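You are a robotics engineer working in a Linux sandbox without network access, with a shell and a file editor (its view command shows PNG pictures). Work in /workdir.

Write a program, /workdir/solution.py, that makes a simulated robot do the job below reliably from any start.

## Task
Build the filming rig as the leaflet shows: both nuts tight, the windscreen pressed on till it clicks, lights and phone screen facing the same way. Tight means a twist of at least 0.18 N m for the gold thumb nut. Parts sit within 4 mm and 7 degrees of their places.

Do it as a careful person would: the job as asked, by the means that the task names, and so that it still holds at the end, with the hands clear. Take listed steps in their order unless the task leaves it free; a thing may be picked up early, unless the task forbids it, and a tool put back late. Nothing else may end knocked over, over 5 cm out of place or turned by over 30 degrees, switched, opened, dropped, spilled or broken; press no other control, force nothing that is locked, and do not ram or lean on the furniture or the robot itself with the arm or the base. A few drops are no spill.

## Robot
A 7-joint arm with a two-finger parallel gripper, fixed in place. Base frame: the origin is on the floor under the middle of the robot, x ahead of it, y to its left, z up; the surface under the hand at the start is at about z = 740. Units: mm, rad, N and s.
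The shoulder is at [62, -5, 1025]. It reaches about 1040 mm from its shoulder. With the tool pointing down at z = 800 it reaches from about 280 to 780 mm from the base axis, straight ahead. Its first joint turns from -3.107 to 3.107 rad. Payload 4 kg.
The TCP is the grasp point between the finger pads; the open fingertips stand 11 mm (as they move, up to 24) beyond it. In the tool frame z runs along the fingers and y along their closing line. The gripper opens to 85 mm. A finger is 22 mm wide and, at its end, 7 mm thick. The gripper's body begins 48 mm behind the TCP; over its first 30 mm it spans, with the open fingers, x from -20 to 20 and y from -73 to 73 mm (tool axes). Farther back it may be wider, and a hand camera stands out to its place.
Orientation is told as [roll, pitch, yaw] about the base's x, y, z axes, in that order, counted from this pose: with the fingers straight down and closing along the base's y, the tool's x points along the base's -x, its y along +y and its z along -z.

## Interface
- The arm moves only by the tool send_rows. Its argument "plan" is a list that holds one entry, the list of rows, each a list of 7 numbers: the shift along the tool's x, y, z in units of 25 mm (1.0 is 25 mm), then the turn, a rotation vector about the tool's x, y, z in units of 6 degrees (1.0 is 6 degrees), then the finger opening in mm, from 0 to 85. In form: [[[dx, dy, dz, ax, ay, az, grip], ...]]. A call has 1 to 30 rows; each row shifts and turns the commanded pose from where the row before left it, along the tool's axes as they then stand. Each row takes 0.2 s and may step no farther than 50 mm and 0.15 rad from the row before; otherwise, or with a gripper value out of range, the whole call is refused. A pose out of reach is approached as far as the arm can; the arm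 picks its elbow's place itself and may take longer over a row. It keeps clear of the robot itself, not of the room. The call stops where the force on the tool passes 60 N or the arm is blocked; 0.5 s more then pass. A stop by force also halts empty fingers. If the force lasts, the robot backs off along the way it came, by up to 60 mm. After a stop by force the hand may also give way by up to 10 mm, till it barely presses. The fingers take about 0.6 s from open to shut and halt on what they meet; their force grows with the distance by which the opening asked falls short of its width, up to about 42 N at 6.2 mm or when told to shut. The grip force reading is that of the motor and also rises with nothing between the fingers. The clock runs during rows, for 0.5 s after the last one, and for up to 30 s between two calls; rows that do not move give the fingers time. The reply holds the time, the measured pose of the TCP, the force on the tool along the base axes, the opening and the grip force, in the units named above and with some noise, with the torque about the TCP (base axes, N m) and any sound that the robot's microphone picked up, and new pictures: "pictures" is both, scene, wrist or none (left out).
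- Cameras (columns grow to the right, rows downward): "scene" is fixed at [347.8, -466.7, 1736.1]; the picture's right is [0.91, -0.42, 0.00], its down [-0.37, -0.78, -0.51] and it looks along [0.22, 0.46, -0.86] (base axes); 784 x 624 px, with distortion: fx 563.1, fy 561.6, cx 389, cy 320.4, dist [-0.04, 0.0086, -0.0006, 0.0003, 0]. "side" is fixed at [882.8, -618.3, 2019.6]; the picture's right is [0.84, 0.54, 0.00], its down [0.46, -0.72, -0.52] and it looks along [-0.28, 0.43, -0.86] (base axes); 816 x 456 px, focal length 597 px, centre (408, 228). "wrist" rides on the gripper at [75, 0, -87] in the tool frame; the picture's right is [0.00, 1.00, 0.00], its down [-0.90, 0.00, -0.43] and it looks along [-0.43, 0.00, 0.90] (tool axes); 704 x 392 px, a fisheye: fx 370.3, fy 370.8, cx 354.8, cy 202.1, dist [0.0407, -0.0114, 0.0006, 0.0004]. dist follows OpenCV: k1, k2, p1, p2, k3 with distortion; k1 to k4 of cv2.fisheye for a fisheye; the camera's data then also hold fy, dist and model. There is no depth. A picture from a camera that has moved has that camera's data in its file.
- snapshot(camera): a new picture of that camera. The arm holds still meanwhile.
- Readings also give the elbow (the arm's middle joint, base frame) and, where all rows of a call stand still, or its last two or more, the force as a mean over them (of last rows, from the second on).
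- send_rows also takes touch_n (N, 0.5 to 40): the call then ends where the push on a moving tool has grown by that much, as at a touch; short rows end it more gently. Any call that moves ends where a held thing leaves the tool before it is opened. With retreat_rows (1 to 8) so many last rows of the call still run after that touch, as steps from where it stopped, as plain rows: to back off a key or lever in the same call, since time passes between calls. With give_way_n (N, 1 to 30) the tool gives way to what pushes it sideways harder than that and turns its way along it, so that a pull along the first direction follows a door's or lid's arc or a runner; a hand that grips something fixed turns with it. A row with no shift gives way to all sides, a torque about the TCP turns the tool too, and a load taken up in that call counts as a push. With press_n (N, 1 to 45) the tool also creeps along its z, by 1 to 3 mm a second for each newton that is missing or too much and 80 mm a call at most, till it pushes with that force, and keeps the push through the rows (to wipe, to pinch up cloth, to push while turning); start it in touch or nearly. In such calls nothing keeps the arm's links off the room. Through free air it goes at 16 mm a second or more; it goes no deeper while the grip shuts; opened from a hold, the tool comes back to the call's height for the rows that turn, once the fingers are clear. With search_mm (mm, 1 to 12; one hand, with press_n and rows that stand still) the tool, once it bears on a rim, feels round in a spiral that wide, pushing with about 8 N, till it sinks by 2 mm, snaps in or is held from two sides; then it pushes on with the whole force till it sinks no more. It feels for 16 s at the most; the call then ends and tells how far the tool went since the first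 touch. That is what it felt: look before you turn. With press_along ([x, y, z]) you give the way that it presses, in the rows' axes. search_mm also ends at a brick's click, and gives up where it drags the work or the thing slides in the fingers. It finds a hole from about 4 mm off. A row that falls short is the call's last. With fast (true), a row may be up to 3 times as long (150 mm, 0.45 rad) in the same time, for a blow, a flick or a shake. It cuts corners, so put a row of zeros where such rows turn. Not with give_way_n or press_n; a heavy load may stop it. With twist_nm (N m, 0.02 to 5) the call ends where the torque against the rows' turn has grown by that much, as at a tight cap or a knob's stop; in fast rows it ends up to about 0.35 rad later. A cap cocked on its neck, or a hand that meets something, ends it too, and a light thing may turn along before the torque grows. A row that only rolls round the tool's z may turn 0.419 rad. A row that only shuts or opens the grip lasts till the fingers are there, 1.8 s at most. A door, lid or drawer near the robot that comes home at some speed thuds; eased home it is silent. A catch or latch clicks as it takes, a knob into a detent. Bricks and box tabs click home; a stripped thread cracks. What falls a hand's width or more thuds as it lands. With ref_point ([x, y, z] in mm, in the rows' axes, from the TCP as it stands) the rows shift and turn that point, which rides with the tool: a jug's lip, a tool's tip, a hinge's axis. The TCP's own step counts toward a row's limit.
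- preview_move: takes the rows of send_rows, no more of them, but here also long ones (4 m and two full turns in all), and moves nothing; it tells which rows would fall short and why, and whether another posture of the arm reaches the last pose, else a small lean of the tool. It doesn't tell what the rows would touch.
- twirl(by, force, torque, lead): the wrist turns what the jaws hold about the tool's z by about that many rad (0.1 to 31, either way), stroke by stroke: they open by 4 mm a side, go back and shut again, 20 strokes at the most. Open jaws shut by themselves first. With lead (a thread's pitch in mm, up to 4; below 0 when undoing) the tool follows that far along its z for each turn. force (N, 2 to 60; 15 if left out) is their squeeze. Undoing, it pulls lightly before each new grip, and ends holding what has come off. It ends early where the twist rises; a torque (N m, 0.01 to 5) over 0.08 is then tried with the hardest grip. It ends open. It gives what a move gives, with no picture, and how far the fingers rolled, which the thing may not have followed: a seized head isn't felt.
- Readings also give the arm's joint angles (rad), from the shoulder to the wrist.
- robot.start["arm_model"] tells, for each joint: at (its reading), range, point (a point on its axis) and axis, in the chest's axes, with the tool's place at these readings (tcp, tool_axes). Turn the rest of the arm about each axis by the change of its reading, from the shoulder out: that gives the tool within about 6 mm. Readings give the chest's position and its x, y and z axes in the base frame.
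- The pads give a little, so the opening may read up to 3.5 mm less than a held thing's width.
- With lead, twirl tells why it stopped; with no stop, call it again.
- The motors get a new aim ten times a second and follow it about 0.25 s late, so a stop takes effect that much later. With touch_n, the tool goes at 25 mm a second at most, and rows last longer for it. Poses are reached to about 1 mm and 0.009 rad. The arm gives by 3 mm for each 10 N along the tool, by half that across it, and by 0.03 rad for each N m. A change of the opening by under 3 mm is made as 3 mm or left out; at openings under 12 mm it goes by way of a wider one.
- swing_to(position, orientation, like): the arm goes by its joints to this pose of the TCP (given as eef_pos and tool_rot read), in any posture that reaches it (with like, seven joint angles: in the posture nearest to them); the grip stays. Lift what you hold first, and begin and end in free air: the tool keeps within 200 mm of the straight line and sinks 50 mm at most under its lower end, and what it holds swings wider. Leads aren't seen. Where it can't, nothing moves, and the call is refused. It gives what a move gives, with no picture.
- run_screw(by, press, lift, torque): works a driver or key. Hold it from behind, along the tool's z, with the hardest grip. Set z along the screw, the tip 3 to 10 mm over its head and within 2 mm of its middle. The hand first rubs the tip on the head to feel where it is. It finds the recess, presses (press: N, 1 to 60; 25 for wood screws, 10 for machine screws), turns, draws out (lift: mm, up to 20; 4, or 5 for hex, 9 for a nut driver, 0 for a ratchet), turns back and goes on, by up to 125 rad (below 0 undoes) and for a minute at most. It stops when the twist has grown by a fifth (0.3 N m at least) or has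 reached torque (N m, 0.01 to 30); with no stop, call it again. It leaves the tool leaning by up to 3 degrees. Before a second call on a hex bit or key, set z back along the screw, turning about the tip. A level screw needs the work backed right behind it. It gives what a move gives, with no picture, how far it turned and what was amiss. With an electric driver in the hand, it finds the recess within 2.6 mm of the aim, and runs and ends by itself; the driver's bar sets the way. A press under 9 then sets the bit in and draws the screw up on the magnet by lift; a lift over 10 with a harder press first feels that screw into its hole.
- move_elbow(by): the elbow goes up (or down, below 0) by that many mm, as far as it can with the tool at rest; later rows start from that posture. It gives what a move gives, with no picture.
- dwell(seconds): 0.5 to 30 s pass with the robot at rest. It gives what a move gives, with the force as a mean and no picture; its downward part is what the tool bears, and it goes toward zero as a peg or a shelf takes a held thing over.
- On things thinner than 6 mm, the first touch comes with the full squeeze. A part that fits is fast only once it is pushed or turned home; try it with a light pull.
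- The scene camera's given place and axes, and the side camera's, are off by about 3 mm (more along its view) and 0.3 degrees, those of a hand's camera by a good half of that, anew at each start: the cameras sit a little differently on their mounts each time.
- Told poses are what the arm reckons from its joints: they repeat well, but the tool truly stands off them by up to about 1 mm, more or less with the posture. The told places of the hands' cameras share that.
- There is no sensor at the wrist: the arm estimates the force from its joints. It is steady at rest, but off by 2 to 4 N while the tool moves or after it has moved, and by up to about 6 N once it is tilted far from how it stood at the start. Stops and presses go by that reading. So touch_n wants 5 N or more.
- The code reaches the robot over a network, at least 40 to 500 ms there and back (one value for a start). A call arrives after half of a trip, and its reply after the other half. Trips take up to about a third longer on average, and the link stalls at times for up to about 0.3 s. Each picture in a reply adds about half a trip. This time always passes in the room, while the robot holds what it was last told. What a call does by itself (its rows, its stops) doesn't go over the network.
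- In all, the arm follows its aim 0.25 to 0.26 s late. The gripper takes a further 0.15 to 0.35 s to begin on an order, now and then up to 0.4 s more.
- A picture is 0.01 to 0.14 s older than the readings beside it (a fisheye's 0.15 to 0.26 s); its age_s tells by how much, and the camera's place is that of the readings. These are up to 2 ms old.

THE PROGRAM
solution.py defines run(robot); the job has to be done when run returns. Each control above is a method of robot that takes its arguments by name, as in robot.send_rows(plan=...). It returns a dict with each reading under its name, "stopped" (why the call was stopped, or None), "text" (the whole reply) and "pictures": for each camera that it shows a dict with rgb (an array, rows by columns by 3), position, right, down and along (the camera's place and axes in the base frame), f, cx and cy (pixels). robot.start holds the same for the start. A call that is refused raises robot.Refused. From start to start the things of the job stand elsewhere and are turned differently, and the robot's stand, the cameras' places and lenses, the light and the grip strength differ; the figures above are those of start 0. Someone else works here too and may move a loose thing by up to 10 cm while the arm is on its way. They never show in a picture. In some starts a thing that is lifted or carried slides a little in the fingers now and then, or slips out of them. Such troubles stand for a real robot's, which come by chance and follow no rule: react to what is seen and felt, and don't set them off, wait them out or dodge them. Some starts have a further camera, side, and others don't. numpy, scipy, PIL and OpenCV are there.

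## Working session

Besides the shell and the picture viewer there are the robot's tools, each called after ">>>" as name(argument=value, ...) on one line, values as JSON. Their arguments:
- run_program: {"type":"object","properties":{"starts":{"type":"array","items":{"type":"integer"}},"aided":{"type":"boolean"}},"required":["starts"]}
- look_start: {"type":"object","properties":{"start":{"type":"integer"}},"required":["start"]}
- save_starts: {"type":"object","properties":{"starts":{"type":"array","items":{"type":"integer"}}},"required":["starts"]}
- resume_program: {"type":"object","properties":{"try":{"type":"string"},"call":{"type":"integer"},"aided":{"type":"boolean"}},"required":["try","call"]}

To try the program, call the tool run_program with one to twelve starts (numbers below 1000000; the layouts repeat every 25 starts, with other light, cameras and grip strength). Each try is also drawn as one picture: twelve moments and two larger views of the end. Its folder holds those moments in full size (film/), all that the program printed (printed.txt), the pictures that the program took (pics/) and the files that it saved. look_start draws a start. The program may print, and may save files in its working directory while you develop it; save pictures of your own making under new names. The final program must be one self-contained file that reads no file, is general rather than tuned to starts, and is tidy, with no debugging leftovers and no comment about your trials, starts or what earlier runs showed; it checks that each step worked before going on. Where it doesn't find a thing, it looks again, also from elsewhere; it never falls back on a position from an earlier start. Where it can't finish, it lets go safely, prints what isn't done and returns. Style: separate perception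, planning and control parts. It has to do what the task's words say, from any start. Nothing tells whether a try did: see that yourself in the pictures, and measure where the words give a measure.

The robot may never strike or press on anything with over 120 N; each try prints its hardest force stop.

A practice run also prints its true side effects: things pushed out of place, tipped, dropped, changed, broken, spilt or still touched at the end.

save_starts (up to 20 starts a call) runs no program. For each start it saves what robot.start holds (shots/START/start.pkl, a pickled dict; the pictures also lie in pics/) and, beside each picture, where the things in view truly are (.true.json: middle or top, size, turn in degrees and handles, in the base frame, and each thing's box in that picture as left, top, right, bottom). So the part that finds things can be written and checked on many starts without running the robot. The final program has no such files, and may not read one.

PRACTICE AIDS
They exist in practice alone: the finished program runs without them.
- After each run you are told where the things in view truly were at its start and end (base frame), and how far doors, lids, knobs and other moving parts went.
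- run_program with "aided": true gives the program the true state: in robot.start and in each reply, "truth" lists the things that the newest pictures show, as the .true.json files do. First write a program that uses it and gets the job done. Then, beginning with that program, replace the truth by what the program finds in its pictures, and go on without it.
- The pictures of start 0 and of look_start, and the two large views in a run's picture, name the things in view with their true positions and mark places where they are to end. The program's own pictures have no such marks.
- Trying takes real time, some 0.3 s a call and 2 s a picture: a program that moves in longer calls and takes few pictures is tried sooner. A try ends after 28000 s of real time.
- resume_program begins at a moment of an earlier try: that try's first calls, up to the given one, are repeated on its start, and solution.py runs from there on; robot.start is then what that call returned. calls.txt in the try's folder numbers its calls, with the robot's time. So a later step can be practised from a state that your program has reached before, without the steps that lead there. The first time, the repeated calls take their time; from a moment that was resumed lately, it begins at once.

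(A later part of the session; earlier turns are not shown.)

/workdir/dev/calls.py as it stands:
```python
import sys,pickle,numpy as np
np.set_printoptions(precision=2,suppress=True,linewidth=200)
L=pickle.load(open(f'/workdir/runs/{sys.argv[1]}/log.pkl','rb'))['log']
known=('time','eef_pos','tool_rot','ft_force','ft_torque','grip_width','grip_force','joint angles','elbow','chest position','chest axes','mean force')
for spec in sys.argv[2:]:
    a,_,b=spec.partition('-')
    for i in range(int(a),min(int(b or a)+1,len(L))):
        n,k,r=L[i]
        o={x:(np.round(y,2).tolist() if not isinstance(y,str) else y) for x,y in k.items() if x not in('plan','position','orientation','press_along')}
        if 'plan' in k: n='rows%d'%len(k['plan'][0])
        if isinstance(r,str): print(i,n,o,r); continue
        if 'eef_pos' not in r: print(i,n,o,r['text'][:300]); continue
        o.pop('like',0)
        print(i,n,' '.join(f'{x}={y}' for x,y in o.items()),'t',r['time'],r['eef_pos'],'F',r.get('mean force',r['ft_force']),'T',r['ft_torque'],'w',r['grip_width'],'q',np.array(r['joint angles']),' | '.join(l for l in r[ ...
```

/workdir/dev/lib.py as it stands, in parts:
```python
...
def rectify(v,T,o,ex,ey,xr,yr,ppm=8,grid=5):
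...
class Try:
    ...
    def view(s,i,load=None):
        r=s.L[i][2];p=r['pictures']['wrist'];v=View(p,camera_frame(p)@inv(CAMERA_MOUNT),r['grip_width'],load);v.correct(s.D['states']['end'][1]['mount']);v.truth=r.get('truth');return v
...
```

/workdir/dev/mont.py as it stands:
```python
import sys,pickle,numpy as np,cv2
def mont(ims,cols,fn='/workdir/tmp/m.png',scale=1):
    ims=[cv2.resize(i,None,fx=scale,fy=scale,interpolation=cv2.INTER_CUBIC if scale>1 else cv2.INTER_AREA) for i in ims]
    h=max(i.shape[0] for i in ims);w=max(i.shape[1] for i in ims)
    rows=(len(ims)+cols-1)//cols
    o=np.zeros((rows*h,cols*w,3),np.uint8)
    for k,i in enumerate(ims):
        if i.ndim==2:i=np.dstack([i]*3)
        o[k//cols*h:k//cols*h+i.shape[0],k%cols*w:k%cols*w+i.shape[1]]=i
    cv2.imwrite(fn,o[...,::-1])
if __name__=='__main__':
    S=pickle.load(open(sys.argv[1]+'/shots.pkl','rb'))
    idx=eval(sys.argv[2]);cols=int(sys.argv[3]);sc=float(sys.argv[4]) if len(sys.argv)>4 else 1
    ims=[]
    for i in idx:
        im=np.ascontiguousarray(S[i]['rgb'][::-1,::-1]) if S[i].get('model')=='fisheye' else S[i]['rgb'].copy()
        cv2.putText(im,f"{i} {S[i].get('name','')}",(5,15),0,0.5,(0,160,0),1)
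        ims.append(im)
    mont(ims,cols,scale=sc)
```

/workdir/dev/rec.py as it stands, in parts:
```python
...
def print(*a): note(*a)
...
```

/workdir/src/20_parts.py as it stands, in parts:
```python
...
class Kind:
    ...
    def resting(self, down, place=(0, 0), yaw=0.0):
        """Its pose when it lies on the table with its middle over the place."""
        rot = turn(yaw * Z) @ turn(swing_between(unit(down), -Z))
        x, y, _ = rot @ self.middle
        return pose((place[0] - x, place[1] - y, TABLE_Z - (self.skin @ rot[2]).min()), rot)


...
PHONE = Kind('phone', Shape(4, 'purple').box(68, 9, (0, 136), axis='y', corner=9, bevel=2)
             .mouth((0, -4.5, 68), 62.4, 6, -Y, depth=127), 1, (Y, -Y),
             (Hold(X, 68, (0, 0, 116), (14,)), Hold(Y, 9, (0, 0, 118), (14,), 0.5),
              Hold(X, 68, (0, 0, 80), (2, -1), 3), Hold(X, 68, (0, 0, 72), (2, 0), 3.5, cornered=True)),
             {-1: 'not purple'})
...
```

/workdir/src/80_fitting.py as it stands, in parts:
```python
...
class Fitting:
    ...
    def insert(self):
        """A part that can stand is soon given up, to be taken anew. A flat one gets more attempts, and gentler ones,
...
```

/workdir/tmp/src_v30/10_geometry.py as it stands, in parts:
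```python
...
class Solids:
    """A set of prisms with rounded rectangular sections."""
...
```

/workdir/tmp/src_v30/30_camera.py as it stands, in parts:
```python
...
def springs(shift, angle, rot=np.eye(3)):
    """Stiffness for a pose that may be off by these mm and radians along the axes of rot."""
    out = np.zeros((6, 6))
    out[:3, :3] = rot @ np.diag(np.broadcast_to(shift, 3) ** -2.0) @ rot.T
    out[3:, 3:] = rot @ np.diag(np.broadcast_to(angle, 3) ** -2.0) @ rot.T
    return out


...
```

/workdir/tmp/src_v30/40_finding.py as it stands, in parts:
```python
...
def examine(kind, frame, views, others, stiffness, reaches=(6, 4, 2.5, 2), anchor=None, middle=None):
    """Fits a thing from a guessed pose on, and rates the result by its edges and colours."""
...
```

View /workdir/tmp/m.png

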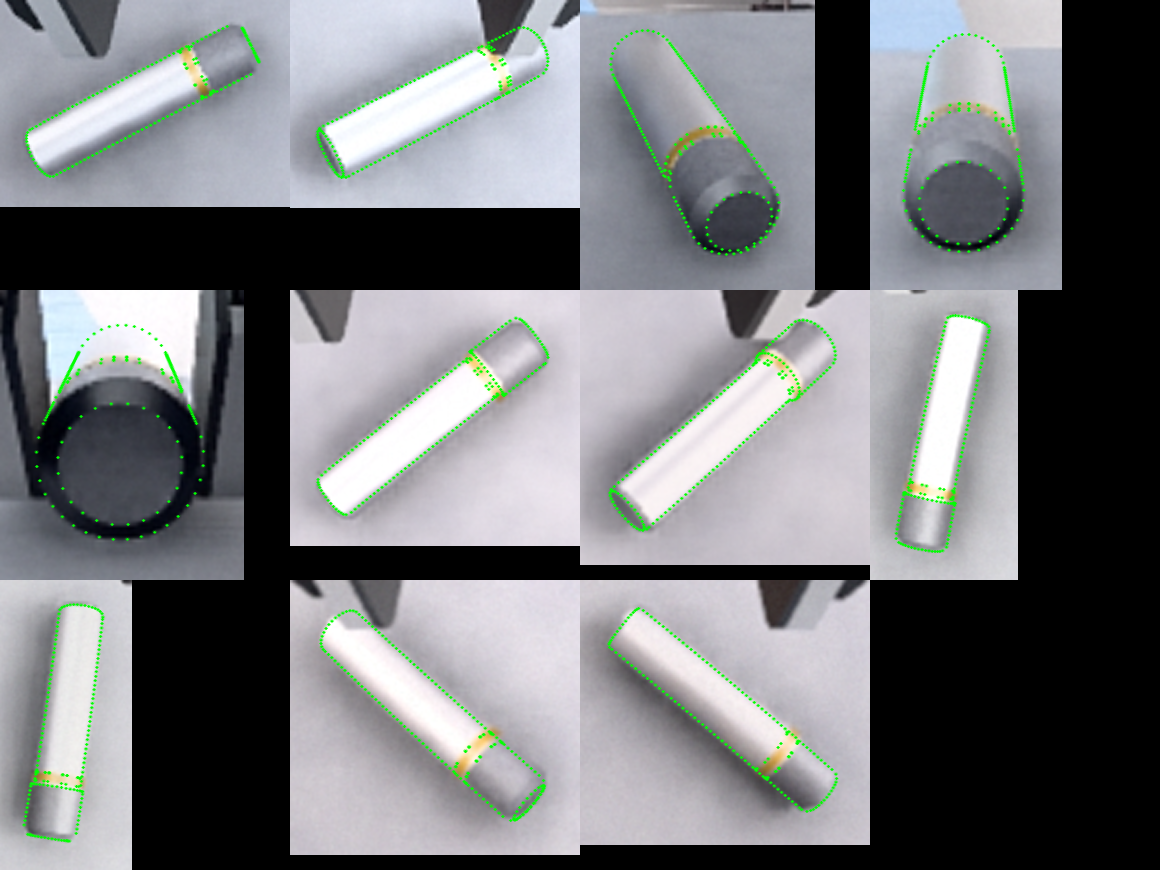

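```bash
cd /workdir; sed -n 246,255p runs/031_start223/notes.txt | cut -c1-170; python dev/calls.py 031_start223 494-500; for r in 221 222 223 224; do echo "## $r"; grep -E "DROPPED|NEAR|Setback|REVIEW|Not done|take|SHOVE|seated|refit phone" runs/031_start$r/notes.txt | cut -c1-150 | grep -A11 "DROPPED phone" | grep -v microphone| head -12; done
```

```text
[488]   NEAR microphone 0.39(0.58/0.70/139) [ -21.29    8.48 -109.14] tilt 90  T[-1.7 -2.   0.4] t90
[488] === seat 8 microphone t 1471.2 cpu 171.58
[488] take microphone cost 0.79 w 21.6 tilt 45 up-tilt 45
[492]   refit microphone 0.46(0.66/0.75/69) [-1.7  -2.13  0.67] [-0.01  0.   -0.48]  T[-0.   0.1 -0.3] t90
[494]   refit microphone 0.48(0.68/0.74/119) [0.68 4.16 0.44] [-0.01  0.   -0.01]  T[-0.7 -4.  -0.7] t90
[496]   width 21.9
[497]   learn [-0.2   0.49 -0.03] [-0.2  -0.02 -0.18]  T[-0.1 -4.1 -0.8] t90
[499] SOUND thud
[500] Setback: the microphone slipped out of the fingers.
[506]   NEAR microphone 0.31(0.45/0.71/131) [ -82.09  -49.68 -281.54] tilt 90  T[-0.7  0.5  0.4] t90
494 rows2 pictures=wrist t 1489.1 [443.7, -146.5, 802.5] F [0.79, -0.05, -0.88] T [-0.1, -0.24, -0.06] w 38.1 q [0.22 0.8  0.06 2.   1.01 0.88 0.44] joints allow a turn about the tool's z of: [5.585, -2.793]
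495 rows7 touch_n=14 t 1492.2 [440.8, -179.9, 767.7] F [0.5, -1.3, 1.4] T [0.33, -0.38, 0.01] w 38.1 q [0.18 0.88 0.12 2.02 1.11 0.78 0.37] joints allow a turn about the tool's z of: [5.585, -2.793]
496 rows2  t 1494.0 [440.7, -179.6, 767.8] F [0.54, -1.39, 1.14] T [0.34, -0.38, 0.04] w 21.9 q [0.18 0.88 0.12 2.02 1.11 0.78 0.37] joints allow a turn about the tool's z of: [5.585, -2.793]
497 rows2 pictures=wrist t 1495.3 [440.7, -179.6, 767.8] F [0.47, -1.48, 1.23] T [0.29, -0.34, -0.02] w 21.9 q [0.18 0.88 0.12 2.02 1.11 0.78 0.37] joints allow a turn about the tool's z of: [5.585, -2.793]
498 rows5  t 1497.3 [440.6, -179.8, 796.8] F [0.3, 0.1, -1.6] T [-0.09, -0.28, 0.05] w 21.9 q [0.16 0.81 0.1  2.03 1.07 0.82 0.44] joints allow a turn about the tool's z of: [5.585, -2.793]
499 rows9  t 1499.7 [440.7, -178.4, 1048.6] F [-0.3, -0.8, -0.8] T [-0.08, -0.4, 0.0] w 0.0 q [0.1  0.31 0.01 1.79 0.8  1.31 1.08] joints allow a turn about the tool's z of: [6.109, -2.094] | heard: thud | stopped in row 9: the held thing left the tool; the commanded pose is now the measured one
500 rows4  t 1501.3 [440.7, -178.4, 1048.4] F [-0.29, -1.07, -0.94] T [0.03, -0.31, 0.0] w 0.0 q [0.1  0.31 0.01 1.79 0.8  1.31 1.08] joints allow a turn about the tool's z of: [6.109, -2.094]
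## 221
[485] DROPPED phone
[485] Setback: the phone slipped out of the fingers.
[491]   NEAR phone 0.12(0.16/0.73/389) [-100.06 -166.71 -133.63] tilt 90  T[ 97.  145.2  30.2] t90
[491] REVIEW
[509]   NEAR phone 0.14(0.19/0.75/263) [-0.05  0.02  0.  ] tilt 90  T[ 99.2 143.   29.6] t90
[509]   NEAR phone 0.12(0.18/0.70/388) [-0.    0.01 -0.  ] tilt 90  T[ 100.4 -906.    29.7] t90
[509]   NEAR phone 0.14(0.21/0.66/421) [-29.11   0.09   0.05] tilt 90  T[-114.7  178.8   29.4] t90
[509]   NEAR phone 0.13(0.21/0.66/414) [-75.46   0.13   0.07] tilt 90  T[-142.8  178.8   29.5] t90
[517]   NEAR phone 0.12(0.16/0.74/308) [-0.03  0.    0.  ] tilt 90  T[ 99.2 143.   29.5] t90
[517]   NEAR phone 0.12(0.18/0.68/504) [64.11  0.29  0.09] tilt 90  T[-286.7  180.5   30.3] t90
[517]   NEAR phone 0.12(0.18/0.69/543) [-34.77   0.     0.01] tilt 90  T[-113.2  180.8   30.2] t90
[517]   NEAR phone 0.12(0.16/0.73/512) [-0.52 -6.02 -0.13] tilt 90  T[ 100.5 -910.6   29.6] t90
## 222
[414] DROPPED phone
[414] Setback: the phone slipped out of the fingers.
[420]   NEAR phone 0.69(0.84/0.84/309) [ -36.8   103.   -132.96] tilt 90  T[-0.2 -1.5 -0.8] t90
[420] take phone cost 3.01 w 68 tilt 8 up-tilt 98
[424]   refit phone 0.63(0.85/0.76/205) [ 0.03 -0.08  0.59] [ 0.02 -0.02  0.14]  T[-0.2 -1.4 -1.4] t90
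[426]   refit phone 0.68(0.88/0.79/406) [-0.05 -0.1   0.2 ] [ 0.   -0.06 -0.06]  T[-0.2 -1.3 -1.6] t90
[440]   refit phone 0.09(0.11/0.84/201) [-1.83 -0.42 -0.2 ] [-0.02  0.01  2.3 ]  T[-17.4   4.6  12.7] t90
[440] Setback: the phone is not where it should be.
[446]   NEAR phone 0.27(0.39/0.72/369) [-19.45   5.67  -0.33] tilt 90  T[ 0.2 -1.5 12.8] t90
[446] REVIEW
[464]   NEAR phone 0.32(0.48/0.67/618) [-0.03 -0.04 -0.01] tilt 90  T[-0.9 -0.8 12.5] t90
## 223
[548] DROPPED phone
[548] Setback: the phone slipped out of the fingers.
[555]   NEAR phone 0.86(0.90/0.99/163) [  -8.45  105.42 -132.15] tilt 90  T[-1.5  0.1 -1.2] t90
[555] take phone cost 3.0 w 68 tilt 0 up-tilt 90
[558]   refit phone 0.69(0.74/1.00/101) [-0.28 -0.03  0.1 ] [ 0.    0.   -0.27]  T[-1.3  0.1 -1.2] t90
[560]   refit phone 0.80(0.83/1.00/205) [-0.06  0.21 -0.3 ] [0.02 0.02 0.25]  T[-1.2 -0.1 -1. ] t90
[573]   refit phone 0.87(0.92/1.00/105) [-0.01  0.52  1.17] [-0.01 -0.01  0.17]  T[-0.8 -1.  -1.7] t90
[573] take phone cost 4.38 w 68 tilt 60 up-tilt 30
[580]   refit phone 0.67(0.72/0.99/88) [ 0.83 -1.66 -0.54] [ 0.02  0.03 -0.05]  T[-1.6  1.2  0. ] t90
[582]   refit phone 0.66(0.68/0.99/196) [-1.11  0.71  1.16] [ 0.03 -0.03  0.48]  T[-0.5  0.5 -1.1] t90
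[601] take phone cost 0.5 w 9 tilt 0 up-tilt 0
[606]   refit phone 0.61(0.85/0.75/132) [ 0.29 -0.23 -0.12] [-0.27  0.58 -0.54]  T[ 0.1  0.1 -0.1] t180
## 224
[551] DROPPED phone
[551] Setback: the phone slipped out of the fingers.
[557]   NEAR phone 0.41(0.49/0.85/284) [-109.01  -10.36 -129.88] tilt 90  T[-1.2  0.  -0.6] t90
[557] take phone cost 3.01 w 68 tilt 8 up-tilt 98
[561]   refit phone 0.64(0.81/0.81/200) [-0.06 -0.27  0.25] [-0.02  0.01 -0.25]  T[-1.1  0.3 -0.8] t90
[563]   refit phone 0.61(0.79/0.78/401) [0.   0.11 0.15] [-0.04  0.06  0.05]  T[-1.1  0.2 -1. ] t90
[576]   refit phone 0.24(0.30/0.83/201) [ 3.54  0.73 -1.18] [ 0.03 -0.   -4.25]  T[ -5.7   0.6 -18.7] t90
[576] Setback: the phone is not where it should be.
[582]   NEAR phone 0.61(0.75/0.83/385) [ -1.96   1.5  -18.62] tilt 90  T[-0.2 -0.2 -1.2] t90
[582] take phone cost 6.21 w 68 tilt 60 up-tilt 30
[587]   refit phone 0.56(0.74/0.78/163) [ 0.3  -0.07  0.05] [ 0.04 -0.02  0.09]  T[-0.5 -0.1 -1.3] t90
[589]   refit phone 0.61(0.78/0.80/365) [ 0.03 -0.16  0.04] [ 0.04  0.01 -0.09]  T[-0.5  0.1 -1.3] t90
```

```bash
cd /workdir; cat src/60_grasps.py src/65_steps.py
```

```text
# =====================================================================================
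# Planning: how to take a part and bring it to its place
# =====================================================================================

STAND_OFF, LIFT, HOVER = 50.0, 28.0, 18.0


@dataclass
class Grasp:
    hand: np.ndarray       # the tool's pose in the part's frame
    width: float
    opening: float         # of the fingers on the way in
    lean: float            # the part rolls by this angle as the fingers shut
    cost: float

    @property
    def release(self):
        return min(self.width + 8, WIDEST)

    def tool_at(self, kind, frame):
        """The tool's pose to take a part that lies at this frame."""
        tool = frame @ self.hand
        if not self.lean:
            return tool
        rolled = turned_about(frame, self.lean * tool[:3, 0], apply(frame, kind.middle))
        sunk = apply(frame, kind.skin)[:, 2].min() - apply(rolled, kind.skin)[:, 2].min()
        return shifted(rolled, sunk * Z) @ self.hand


@dataclass
class Target:
    frame: np.ndarray      # the part's pose at the end
    seat: Seat = None      # without one, the part is only set on the table, to be taken anew
    cost: float = 0.0      # of all that remains to be done with it

    @property
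    def drop(self):
        """The length of the last, straight way down."""
        return HOVER + (self.seat.entry if self.seat else 5)

    @property
    def steepest(self):
        """How far the hand may tilt: a nut is turned from above, and what cannot stand may need a level hand."""
        if not self.seat:
            return 62 * DEG
        return (3 if self.seat.kind is NUT else 62 if self.seat.kind.stands else 92) * DEG


@dataclass
class Transfer:
    grasp: Grasp
    target: Target
    cost: float


def backed(tool, distance):
    return shifted(tool, -distance * tool[:3, 2])


def grasp_choices(thing):
    """All ways to take a thing from above; each is a list of grasps that differ in depth and opening."""
    rot = thing.frame[:3, :3]
    level = math.atan2(-rot[2, 0], rot[2, 1])
    for hold in (hold for hold in thing.kind.holds if not hold.cornered or tilt_of(thing.frame) > 1):
        axes = [heading(level + a * DEG) for a in range(0, 180, 15)] if hold.axis is None else [hold.axis]
        leans = (0,) if hold.axis is None or is_stored(thing) else (0, 6 * DEG, -6 * DEG, 12 * DEG, -12 * DEG)
        openings = sorted({min(hold.width + extra, WIDEST) for extra in (16, 8)}, reverse=True)
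        for axis, angle in itertools.product(axes, np.arange(-180, 180, 7.5) * DEG):
            approach = turn(angle * axis) @ (-Z if abs(axis[2]) < 0.5 else X)
            if abs(rot[2] @ axis) > 0.66 or rot[2] @ approach > -0.45:
                continue
            for side, lean in itertools.product((1, -1), leans):
                hand = pose(hold.spot, np.array([np.cross(side * axis, approach), side * axis, approach]).T)
                hand = shifted(hand, hold.cornered * 11 * np.sign(rot[2] @ hand[:3, 0]) * hand[:3, 0])
                cost = hold.cost + 0.8 * math.acos(min(-rot[2] @ approach, 1)) ** 2 + (1 + 8 * abs(lean)) * (lean != 0)
                cost += 8 * max(abs(rot[2] @ axis) - 0.33, 0)
                cost += 3 * sum(angle_between(hand, failed) < 0.35 for failed in thing.failed)
                yield [Grasp(backed(hand, tip_reach(hold.width) - depth), hold.width, opening, lean,
                             cost + 0.15 * i + 0.3 * j)
                       for j, opening in enumerate(openings) for i, depth in enumerate(hold.depths)]


def crowding(clearance):
    return 2.0 * max(0.0, 1 - clearance / 10) ** 2 if clearance >= 0 else math.inf


def room_cost(space, grasp, opening, tool):
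    """The cost of coming in or leaving with the fingers this far open, and of having them shut there."""
    shut, wide = hand_body(round(grasp.width)), hand_body(round(opening))
    if space.clearance(shut, tool, ample=0) < 0 or space.clearance(wide, tool, ample=0) < 0:
        return math.inf
    return crowding(space.clearance(wide, *(backed(tool, d) for d in (8, 20, 35, STAND_OFF)), ample=10))


def lift_cost(space, kind, grasp, tool, lift):
    """The cost of getting away with the load: straight up, or out from under something."""
    laden = laden_body(grasp.width, kind, inv(grasp.hand))
    lifted, need = shifted(tool, lift * Z), 1 if space.caution == 1 else -1.5
    if space.clearance(hand_body(round(grasp.width)), shifted(tool, lift / 2 * Z), ample=0) < 0:
        return math.inf
    for cost, way in ((0, Z), (1, unit(tool[:3, 2] * (-1, -1, 0)))):
        if space.clearance(laden, *(shifted(lifted, d * way) for d in range(0, 100, 18)), enough=need, ample=1) >= need:
            return cost
    return math.inf


def reaching_cost(grasp, target, bound=math.inf):
    """The target's own cost and that of the arm's posture there; infinite if it passes the bound."""
    tool = target.frame @ grasp.hand
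    tilt = tilt_of(tool, -Z)
    cost = target.cost + 1.6 * tilt ** 2
    if tilt > target.steepest or cost >= bound:
        return math.inf
    return cost + strain_along(shifted(tool, target.drop * Z), tool, backed(tool, STAND_OFF))


def placing_cost(space, kind, grasp, target):
    tool = target.frame @ grasp.hand
    cost = room_cost(space, grasp, grasp.release, tool)
    return cost if cost < math.inf and lift_cost(space, kind, grasp, tool, target.drop) == 0 else math.inf


def best_target(space, kind, grasp, targets):
    """Where a part that is already held can go most easily; None if to none of the targets.
    It is set down by touch, so it may sit a little deeper in the fingers than was planned."""
    best, bound = None, math.inf
    for cost, target in sorted(((reaching_cost(grasp, t), t) for t in targets), key=lambda pair: pair[0]):
        cost += placing_cost(space, kind, grasp, replace(target, frame=shifted(target.frame, 2 * Z))) if cost < bound else 0
        if cost < bound:
            best, bound = target, cost
    return best


def still_fits(space, grasp, target):
    """Whether a part that has slid in the fingers can go into its seat all the same."""
    tool, off = shifted(target.frame @ grasp.hand, 3 * Z), grasp.hand[:3, 3]
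    if target.seat.kind is NUT and (norm(off[:2]) > 1.5 or off[2] - tip_reach(grasp.width) > 10):
        return False
    room = space.clearance(hand_body(round(grasp.release)), *(backed(tool, d) for d in (0, 25, STAND_OFF)), enough=-1)
    return reaching_cost(grasp, target) < math.inf and room >= -1


class TransferPlanner:
    """Finds the grasp that suits both where a thing lies and where it is to go."""

    def __init__(self, world, thing):
        self.thing, self.kind = thing, thing.kind
        self.space = Space(world, thing)
        self.picks, self.pick_costs = [], {}
        for grasps in grasp_choices(thing):
            tool = grasps[0].tool_at(thing.kind, thing.frame)
            strain = strain_along(backed(tool, STAND_OFF), tool, shifted(tool, LIFT * Z))
            if strain < math.inf:
                self.picks.append((grasps[0].cost + 0.5 * strain, tool, grasps))
        self.picks.sort(key=lambda pick: pick[0])

    def pick_cost(self, grasp):
        if id(grasp) not in self.pick_costs:
            tool = grasp.tool_at(self.kind, self.thing.frame)
            cost = room_cost(self.space, grasp, grasp.opening, tool)
            if cost < math.inf:
                fingers = apply(grasp.hand, hand_body(round(grasp.opening)).points)
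                fingers = fingers[(np.abs(fingers - self.kind.middle) < self.kind.size / 2 + 2).all(1)]
                fits = self.kind.shape.solids.distances(fingers).min(initial=1) >= 1
                cost += lift_cost(self.space, self.kind, grasp, tool, LIFT) if fits else math.inf
            self.pick_costs[id(grasp)] = cost
        return self.pick_costs[id(grasp)]

    def can_take(self, bound=math.inf):
        return any(cost + self.pick_cost(grasp) < bound for cost, _, grasps in self.picks if cost < bound for grasp in grasps)

    def best(self, targets, bound=math.inf):
        """The cheapest transfer to one of the targets, if there is one that costs less than the bound."""
        best, slack = None, 0.1
        for base_cost, pick_tool, grasps in self.picks if targets else []:
            if base_cost + min(target.cost for target in targets) + slack >= bound:
                break
            places = []
            for target in targets:
                cost = base_cost + 0.05 * angle_between(pick_tool, target.frame @ grasps[0].hand)
                places.append((cost + reaching_cost(grasps[0], target, bound - slack - cost), target))
            for (cost, target), grasp in itertools.product(sorted(places, key=lambda p: p[0]), grasps):
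                cost += grasp.cost - grasps[0].cost
                if cost + slack < bound and cost + self.pick_cost(grasp) < bound:
                    cost += self.pick_cost(grasp) + placing_cost(self.space, self.kind, grasp, target)
                    if cost < bound:
                        best, bound = Transfer(grasp, target, cost), cost
                    slack += 0.03 * (best is not None)
        return best

# =====================================================================================
# Planning: the steps of the build
# =====================================================================================

REGRASP, FAILED = 3.5, 100.0
DRAG_LEVER, DRAG_GRIP = 100.0, 72.0


def seat_targets(world, seat):
    """The poses, all equally right, that the part may have in its seat."""
    return [Target(frame, seat) for frame in seat.kind.alike(world.the(seat.host).frame @ pose(seat.place))]


def seat_room(world, seat):
    """How far a part, in its seat and on the way down to it, stays from all that is not part of the rig.
    For a nut, the hand that turns it counts too."""
    space = Space(world, *(t for t in world.things if t.seat or t.kind in (BASE, seat.kind)))
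    frames = [target.frame for target in seat_targets(world, seat)]
    if seat.kind is NUT:
        return space.clearance(hand_body(42), *(frame @ pose(26 * Z, FINGERS_DOWN) for frame in frames))
    return space.clearance(part_body(seat.kind), *(shifted(frames[0], up * Z) for up in range(0, 70, 14)))


def pressing_pose(world, thing):
    """The tool's pose and the fingers' opening with which the fingertips touch a seated part's top.
    Its height is reckoned from the table's, which is known better than the camera sees it."""
    kind, opening, space = thing.kind, 20 if thing.kind is MOUNT else 0, Space(world, thing)
    top = kind.skin[norm(kind.skin[:, :2]) < 17, 2].max() + TABLE_Z - world.the(BASE).frame[2, 3]
    tools = [thing.frame @ pose((top + tip_reach(opening)) * Z, turn(yaw * Z) @ FINGERS_DOWN)
             for yaw in np.arange(4) * math.pi / 2]
    return min(tools, key=lambda tool: strain_along(shifted(tool, (HOVER + thing.seat.entry) * Z), tool)
               + crowding(space.clearance(hand_body(opening), tool))), opening


def topmost(world, thing):
    """The part through which a part of the rig can be pressed down."""
    over = [rider for rider in world.riders(thing) if norm(rider.frame[:2, 3] - thing.frame[:2, 3]) < 10]
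    return max([thing] + over, key=lambda part: part.frame[2, 3])


def free_places(world, thing, count=3):
    """Roomy places on the table, within easy reach and away from where the bar will be."""
    places = np.array([SHOULDER * (1, 1, 0) + far * heading(a) + TABLE_Z * Z
                       for far in range(320, 650, 25) for a in spread(-2, 2, 0.06)])
    places = places[world.inset(places) > 45 + thing.kind.radius]
    solids = Solids.union([world.solids(thing), BAR.shape.solids.moved(world.the(BASE).frame)])
    room = np.min([solids.distances(places + z * Z).min(1) for z in (10, 70, 130)], axis=0) - thing.kind.radius
    worth = np.where(room > 8, np.minimum(room, 90) - 0.15 * np.abs(norm(places[:, :2] - SHOULDER[:2]) - 470), -np.inf)
    found = []
    while len(found) < count and np.isfinite(worth.max(initial=-np.inf)):
        found.append(places[worth.argmax()])
        worth[norm(places - found[-1]) < 110] = -np.inf
    return found


def resting_poses(kind, down, place):
    return [kind.resting(down, place, yaw) for yaw in spread(0, 2 * math.pi, math.pi / 4)]


def relays(world, thing, frames, onward, bound):
    """Those of the poses on the table from which the thing can go on to one of the onward targets."""
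    found = []
    for frame in frames:
        second = TransferPlanner(*world.with_moved(thing, frame)).best(onward, bound - REGRASP)
        if second:
            rolls = [0] if thing.kind.turns or tilt_of(frame) < 0.1 else spread(0, 2 * math.pi, math.pi / 6)
            found += [Target(frame @ pose(rot=turn(a * Z)), cost=second.cost + REGRASP) for a in rolls]
            bound = min(bound, second.cost + REGRASP + 2)
    return found


def berth_targets(world, seat):
    """Where a part that cannot stand can be stuck upright, to be taken anew:
    turned another way in its own seat, or in the block that it came from."""
    kind, pegged = seat.kind, seat.kind in (RING_LIGHT, POP_SHIELD)
    berths = [(replace(seat, panel=0), [q for q in (1, 2, 3) if (pegged if q % 2 else kind.turns == 1)])]
    berths += [(Seat(0, kind, block.kind, place, 18, 7, 0), range(4) if pegged else (1, 3))
               for stored, block_kind, place in STORES if stored is kind for block in world.all(block_kind)
               if norm(apply(block.frame, np.array(place)) - world.origins[kind]) < 8]
    return [Target(world.the(berth.host).frame @ pose(berth.place, turn(q * math.pi / 2 * Z)), berth)
            for berth, quarters in berths for q in quarters]


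def plan_transfer(world, thing, seat=None):
    """The next transfer that brings a thing toward its seat, or (without one) toward standing at a free place.
    Where that takes more than one grasp, the thing is first stood up or laid down handier."""
    kind, planner = thing.kind, TransferPlanner(world, thing)
    onward = seat_targets(world, seat) if seat else []
    best = planner.best(onward)
    if is_stored(thing) or (best and best.cost < REGRASP + 1.5) or not planner.can_take():
        return best
    places = free_places(world, thing)
    for rank, place in enumerate(places if kind.stands else []):
        frames = resting_poses(kind, kind.downs[0], place)
        standing = (relays(world, thing, frames, onward[:kind.turns or 12], FAILED) if seat
                    else [Target(frame, cost=REGRASP) for frame in frames])
        onward += [replace(target, cost=target.cost + 0.2 * rank) for target in standing]
    for berth in berth_targets(world, seat) if seat and not kind.stands else []:
        onward += [replace(berth, cost=relay.cost + 5) for relay in relays(world, thing, [berth.frame], onward[:kind.turns], FAILED)]
    best = planner.best(onward)
    lying = sorted(kind.downs[kind.stands:], key=lambda down: thing.frame[2, :3] @ unit(down))
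    for down, place in itertools.product(lying, places):
        bound = best.cost if best else FAILED
        if bound < 2 * REGRASP + 3:
            break
        better = planner.best(relays(world, thing, resting_poses(kind, down, place), onward, bound), bound)
        if better or best:
            return better or best
    return best


def plan_parking(world, thing, grasp):
    """Where a held part can be set down: best standing at a free place, else lying, else where it lay.
    What cannot stand may be left at a slant, from which it sinks onto its face."""
    kind = thing.kind
    targets = [] if is_stored(thing) else [Target(thing.frame, cost=5)]
    slants = (0,) if kind.stands else (0, 0.3, 0.6, 1.0, 1.6)
    for place, down, slant in itertools.product(free_places(world, thing), kind.downs, slants):
        cost = 0 if kind.stands and down is kind.downs[0] else 3 + 3 * slant
        targets += [Target(frame, cost=cost) for some in resting_poses(kind, unit(down) - slant * Z, place)
                    for frame in (kind.alike(some) if not kind.turns else [some])]
    return best_target(Space(world, thing), kind, grasp, targets)


def shoving_paths(world, thing, way, far):
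    """Yields the tool poses with which the shut fingertips come down behind a thing and push it this way."""
    body, space, own = hand_body(0), Space(world, thing), Space(World(world.table, [thing]))
    outward = bearing_of(thing.middle - SHOULDER)
    leans = [np.zeros(3)] + [tilt * DEG * heading(outward + a * DEG - math.pi / 2)
                             for tilt in (25, 45, 57) for a in (0, 40, -40, 90, -90, 180)]
    for lean, quarters in itertools.product(leans, range(4)):
        rot = turn(lean) @ turn((bearing_of(way) + quarters * math.pi / 2) * Z) @ FINGERS_DOWN
        at_middle = pose(thing.middle - tip_reach(0) * rot[:, 2], rot)
        at_middle[2, 3] = TABLE_Z + 1.8 - (body.points @ rot[2]).min()
        starts = (shifted(at_middle, -back * way) for back in range(10, round(thing.kind.radius) + 60, 5))
        start = next((tool for tool in starts if posture(tool) is not None and
                      own.clearance(body, *(shifted(tool, up * Z) for up in range(0, 61, 15)), enough=3) > 3), None)
        if start is not None:
            end = shifted(start, (far + 6) * way)
            path = [shifted(start, 60 * Z), start, end, shifted(end, 60 * Z - 10 * way)]
            tools = [blend(a, b, share) for a, b in zip(path, path[1:]) for share in np.linspace(0, 1, 7)]
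            if strain_along(*path) < math.inf and space.clearance(body, *tools, enough=1) > 1:
                yield path


def plan_shove(world, thing):
    """How to push a thing that cannot be taken where it lies to a place where it can: the tool's poses, or None."""
    space, body = Space(world, thing), part_body(thing.kind).moved(shifted(thing.frame, 2 * Z))
    need = min(space.clearance(body, np.eye(4), enough=-np.inf), 1) - 1.5
    inward = bearing_of(SHOULDER - thing.middle)
    bearings = sorted(np.arange(-180, 180, 15) * DEG, key=abs)
    for bound, far, bearing in itertools.product((3, 8), (50, 85, 120), bearings):
        way = heading(inward + bearing)
        end = shifted(thing.frame, far * way)
        if (world.inset(apply(end, thing.kind.skin)).min() > 30
                and space.clearance(body, *(pose(d * way) for d in range(10, far + 11, 10)), enough=need) >= need
                and TransferPlanner(*world.with_moved(thing, end)).can_take(bound)):
            path = next(shoving_paths(world, thing, way, far), None)
            if path:
                return path
    return None


def plan_step(world, seat):
    """The loose thing that gets into the seat most easily, and its next transfer; (None, None) if none does."""
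    plans = [(thing, plan_transfer(world, thing, seat)) for thing in world.loose(seat.kind)]
    return min((p for p in plans if p[1]), key=lambda p: p[1].cost, default=(None, None))


def hemmed_in(world, thing, grasp):
    """Whether a thing, or the hand that takes it, passes the rig too narrowly to count on it before the rig stands."""
    rig = Space(world, *(other for other in world.things if not other.seat))
    tool = grasp.tool_at(thing.kind, thing.frame)
    return min(rig.clearance(hand_body(round(grasp.opening)), tool, backed(tool, STAND_OFF / 2), shifted(tool, LIFT * Z)),
               rig.clearance(part_body(thing.kind), shifted(thing.frame, LIFT * Z))) < 3


def rehearse(world, base_frame, bound=math.inf):
    """What each step of the build would cost with the base at this pose, and which things lie awkwardly for it.
    Ends early once the sum passes the bound."""
    trial, costs, awkward = world.with_moved(world.the(BASE), base_frame)[0], [], []
    for seat in trial.open_seats():
        targets, spare = seat_targets(trial, seat), trial.loose(seat.kind)
        cost, thing = 2 * crowding(seat_room(trial, seat) / 1.5 - 2), spare[0]
        if cost < FAILED:
            limit = FAILED if is_stored(thing) or seat.kind is BAR else REGRASP + 2
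            plans = [(TransferPlanner(trial, thing).best(targets, limit), thing) for thing in spare]
            plan, thing = min(plans, key=lambda pair: pair[0].cost if pair[0] else FAILED)
            if not plan and limit < FAILED:
                awkward.append(world.things[trial.things.index(thing)])
                frames = (frame for place in free_places(trial, thing, 2)
                          for frame in resting_poses(thing.kind, thing.kind.downs[0], place)[::3])
                plan = next((relay for frame in frames for relay in relays(trial, thing, [frame], targets, 10)), None)
                cost += 2
            elif plan and is_stored(thing) and hemmed_in(trial, thing, plan.grasp):
                cost += FAILED / 2
            cost += plan.cost if plan else FAILED
        costs.append(min(cost, FAILED))
        thing.frame, thing.seat = targets[0].frame, seat
        if sum(costs) > bound:
            break
    return costs, awkward


@dataclass
class Drag:
    """The base is drawn along by one post: it slides lengthwise, and turns about its other end."""
    side: int
    angle: float
    slide: float

    def base_at(self, frame, share=1.0):
        pivot = apply(frame, -self.side * DRAG_LEVER * X)
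        return turned_about(frame @ pose(share * self.slide * X), share * self.angle * Z, pivot)

    def tools(self, frame, yaw):
        hand = pose((self.side * POST_X, 0, DRAG_GRIP), turn(yaw * Z) @ FINGERS_DOWN)
        return [self.base_at(frame, share) @ hand for share in np.linspace(0, 1, 7)]


def drag_path(world, drag):
    """The tool's poses for a drag, or None if the base or the hand has no room for it."""
    base = world.the(BASE)
    space = Space(world, base)
    frames = [drag.base_at(base.frame, share) for share in (0.3, 0.6, 1, 1.1)]
    if space.clearance(part_body(BASE).moved(pose(6 * Z)), *frames) < 4:
        return None
    paths = [drag.tools(base.frame, yaw) for yaw in (0, math.pi)]
    paths = [path for path in paths if strain_along(*path) < math.inf and space.clearance(hand_body(40), *path) > 4]
    return min(paths, key=lambda path: strain_along(*path), default=None)


def rig_has_room(world, base_frame):
    trial = world.with_moved(world.the(BASE), base_frame)[0]
    for seat in trial.open_seats():
        if seat_room(trial, seat) < 4:
            return False
        thing = trial.loose(seat.kind)[0]
        thing.frame, thing.seat = seat_targets(trial, seat)[0].frame, seat
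    return True


def plan_site(world, first_frame, drag_cost):
    """Chooses which way the rig faces and whether the base is first drawn a little aside, staying near its first pose.
    Gives the turn of the base's frame for that facing, the drag or None, and the things that will lie awkwardly."""
    now = world.the(BASE).frame
    drags = [Drag(side, angle * DEG, slide) for side in (1, -1) for angle in (0, 10, -10, 17, -17, 24, -24)
             for slide in (0, 15, -15, 28, -28, 40, -40) if angle or slide]
    best, bound, workable = None, math.inf, 0
    for drag in [None] + sorted(drags, key=lambda drag: 4 * abs(drag.angle) + 0.03 * abs(drag.slide)):
        frame = drag.base_at(now) if drag else now
        if drag and (norm(frame[:3, 3] - first_frame[:3, 3]) > 44 or abs(frame[:3, 0] @ first_frame[:3, 1]) > 0.42):
            continue
        for facing in (np.eye(4), HALF_TURN):
            if not drag or (rig_has_room(world, frame @ facing) and drag_path(world, drag)):
                costs, awkward = rehearse(world, frame @ facing, bound)
                cost = sum(costs) + (drag_cost if drag else 0)
                if cost < bound:
                    best, bound = (facing, drag, awkward), cost
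                workable += 1 if bound < FAILED / 2 else 0.2
        if bound < 28 or workable >= 5:
            break
    return best
```

```bash
cd /workdir; export OMP_NUM_THREADS=1 OPENBLAS_NUM_THREADS=1; cat > tmp/a.py <<'E'
import sys; sys.path.insert(0,'dev')
from lib import *
ims=[]
for run,idx in (('031_start223',(555,558,560)),('031_start222',(420,426)),('031_start224',(557,563))):
    T=Try(run)
    for i in idx:
        v=T.view(i); t=[t for t in v.truth if 'purple' in t['name']][0]; print(t)
        fits=[examine(PHONE,PHONE.resting(d,t['centre'][:2],y),[v],Solids(),springs((3,3,1),(.02,.02,.2)),(9,6,4,2)) for y in np.arange(0,3.14,.1) for d in (Y,-Y)]
        F=max(fits,key=rating).frame; s=np.sign(F[2,1])
        ims.append(rectify(v,F,(0,4.5*s,0),-s*X,Z,(-40,40),(-6,142),3.4,10))
mont(ims,4,'tmp/m.png')
E
python tmp/a.py
```

```text
{'name': 'purple phone', 'centre': [455.0, -147.0, 744.0], 'size': [68.0, 9.0, 136.0], 'yaw': -122.0, 'tilt': 90, 'foot_top_z': [740.0, 749.0]}
{'name': 'purple phone', 'centre': [455.0, -147.0, 744.0], 'size': [68.0, 9.0, 136.0], 'yaw': -122.0, 'tilt': 90, 'foot_top_z': [740.0, 749.0]}
{'name': 'purple phone', 'centre': [455.0, -147.0, 744.0], 'size': [68.0, 9.0, 136.0], 'yaw': -122.0, 'tilt': 90, 'foot_top_z': [740.0, 749.0]}
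{'name': 'purple phone', 'centre': [468.0, -39.0, 744.0], 'size': [68.0, 9.0, 136.0], 'yaw': 91.0, 'tilt': 90, 'foot_top_z': [740.0, 749.0]}
{'name': 'purple phone', 'centre': [468.0, -39.0, 744.0], 'size': [68.0, 9.0, 136.0], 'yaw': 91.0, 'tilt': 90, 'foot_top_z': [740.0, 749.0]}
{'name': 'purple phone', 'centre': [260.0, 357.0, 744.0], 'size': [68.0, 9.0, 136.0], 'yaw': 140.0, 'tilt': 90, 'foot_top_z': [740.0, 749.0]}
{'name': 'purple phone', 'centre': [260.0, 357.0, 744.0], 'size': [68.0, 9.0, 136.0], 'yaw': 140.0, 'tilt': 90, 'foot_top_z': [740.0, 749.0]}
```

View /workdir/tmp/m.png

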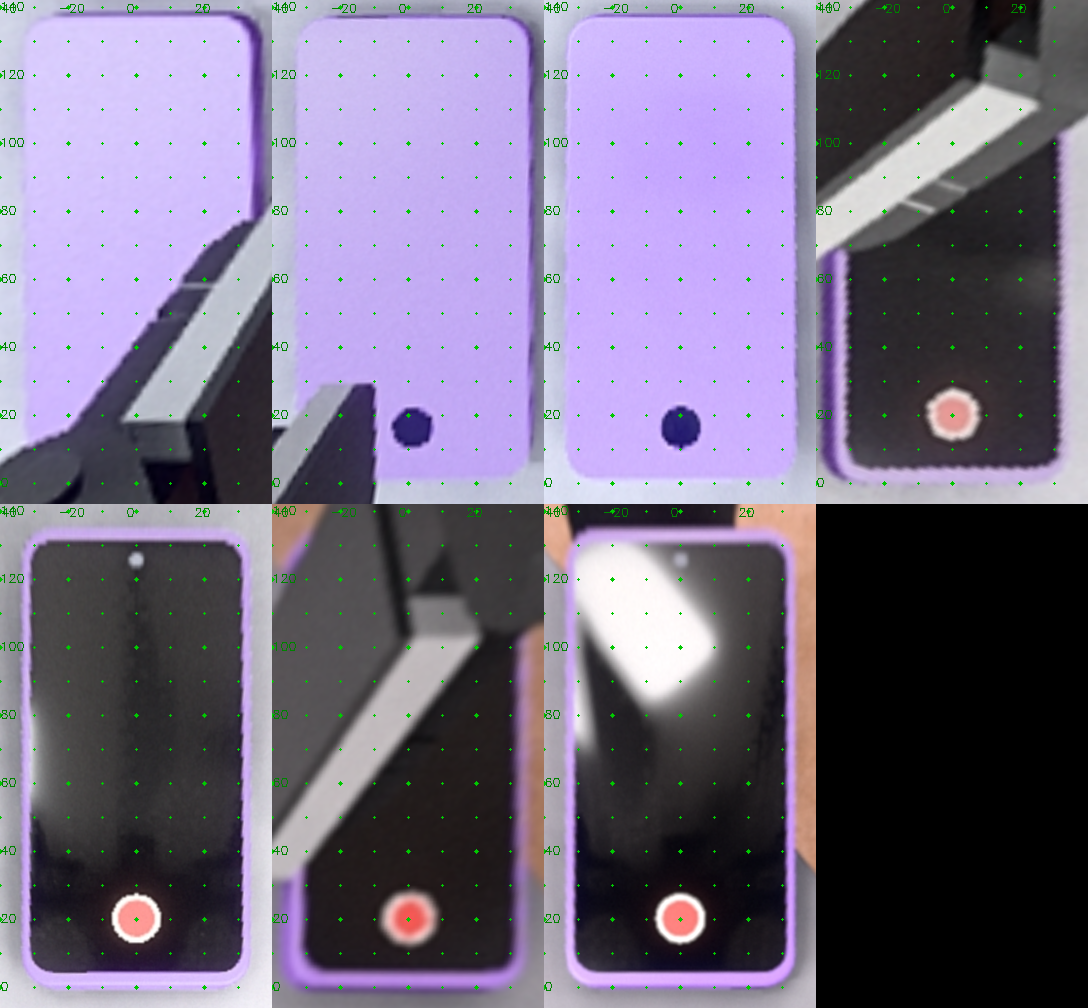

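```bash
cd /workdir; cat dev/ed.py; for r in 222 224; do echo "## $r"; grep -vE "  load|push [0-9]" runs/031_start$r/notes.txt | cut -c1-140 | grep -A60 "DROPPED light" | grep -E "filter|Setback|SHOVE|width" | head -22; done; sed -n '/\[563\]/,/\[576\]/p' runs/031_start224/notes.txt | cut -c1-140; grep "refit phone" runs/031_start224/notes.txt | tail -2
```

```text
def ed(p,*pairs):
    p='/workdir/'+(p if '/' in p else 'src/'+p+'.py'); s=open(p).read()
    for a,b in zip(pairs[::2],pairs[1::2]):
        assert s.count(a)==1,(s.count(a),a)
        s=s.replace(a,b)
    open(p,'w').write(s)
def redef(p,name,new):
    """replace a top-level def/class or a method (name with leading 4 spaces)"""
    import re
    p='/workdir/'+(p if '/' in p else 'src/'+p+'.py'); L=open(p).read().split('\n'); ind=len(name)-len(name.lstrip()); name=name.strip()
    i=[k for k,l in enumerate(L) if re.match(' '*ind+r'(def|class) '+name+r'\b',l)]; assert len(i)==1,(name,i); i=i[0]
    j=i+1
    while j<len(L) and (not L[j].strip() or len(L[j])-len(L[j].lstrip())>ind): j+=1
    while not L[j-1].strip(): j-=1
    if not new.strip():
        while not L[i-1].strip(): i-=1
    L[i:j]=new.strip('\n').split('\n') if new.strip() else []
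    open(p,'w').write('\n'.join(L))
## 222
[613] DROPPED light filter
[613] Setback: the light filter slipped out of the fingers.
[619]   NEAR light filter 0.68(0.70/1.00/270) [  8.55  14.73 -96.21] tilt 90  T[-0.2 -0.7 -0.9] t90
[623] Setback: the microphone is not where it should be.
[648] take light filter cost 4.42 w 23.5 tilt 22 up-tilt 68
[652]   refit light filter 0.68(0.71/0.99/153) [ 0.24 -0.23  0.29] [-0.    0.01  0.03]  T[-0.5 -0.5 -1.2] t90
[654]   refit light filter 0.65(0.67/0.99/277) [-0.13  0.02  0.08] [0.   0.01 0.07]  T[-0.4 -0.5 -1.3] t90
[660] Setback: the fingers missed the light filter.
## 224
[662] DROPPED light filter
[662] Setback: the light filter slipped out of the fingers.
[669]   NEAR light filter 0.70(0.72/0.99/273) [ -6.03 -18.87 -98.52] tilt 90  T[-0.9 -0.2 -0.7] t90
[669] === seat 10 light filter t 1876.4 cpu 158.43
[669] take light filter cost 4.42 w 23.5 tilt 23 up-tilt 68
[674]   refit light filter 0.62(0.65/0.99/153) [-0.32  0.22  0.49] [-0.01 -0.    0.17]  T[-0.6 -0.4 -1.2] t90
[676]   refit light filter 0.64(0.66/0.99/279) [ 0.24 -0.14 -0.07] [-0.02  0.    0.08]  T[-0.8 -0.2 -1.1] t90
[682] Setback: the fingers missed the light filter.
[563]   refit phone 0.61(0.79/0.78/401) [0.   0.11 0.15] [-0.04  0.06  0.05]  T[-1.1  0.2 -1. ] t90
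[566]   width 68.0
[567]   learn [ 0.75 -0.04  0.18] [ 0.16 -0.11  0.13]  T[-0.8  0.1 -0.1] t90
[568] lay down
[571]   load  [ 0.04 -0.03 -0.2 ] [0.   0.17 0.04]  T[-1.1  0.2 -1. ] t73
[576]   refit phone 0.24(0.30/0.83/201) [ 3.54  0.73 -1.18] [ 0.03 -0.   -4.25]  T[ -5.7   0.6 -18.7] t90
[623]   refit phone 0.75(0.83/0.98/72) [-0.75  1.25  0.26] [0.09 0.33 0.75]  T[-0.9  0.5  0.1] t180
[625]   refit phone 0.68(0.80/0.89/119) [0.38 0.38 0.84] [ 0.02  0.14 -0.93]  T[-1.2  0.1 -0.8] t180
```

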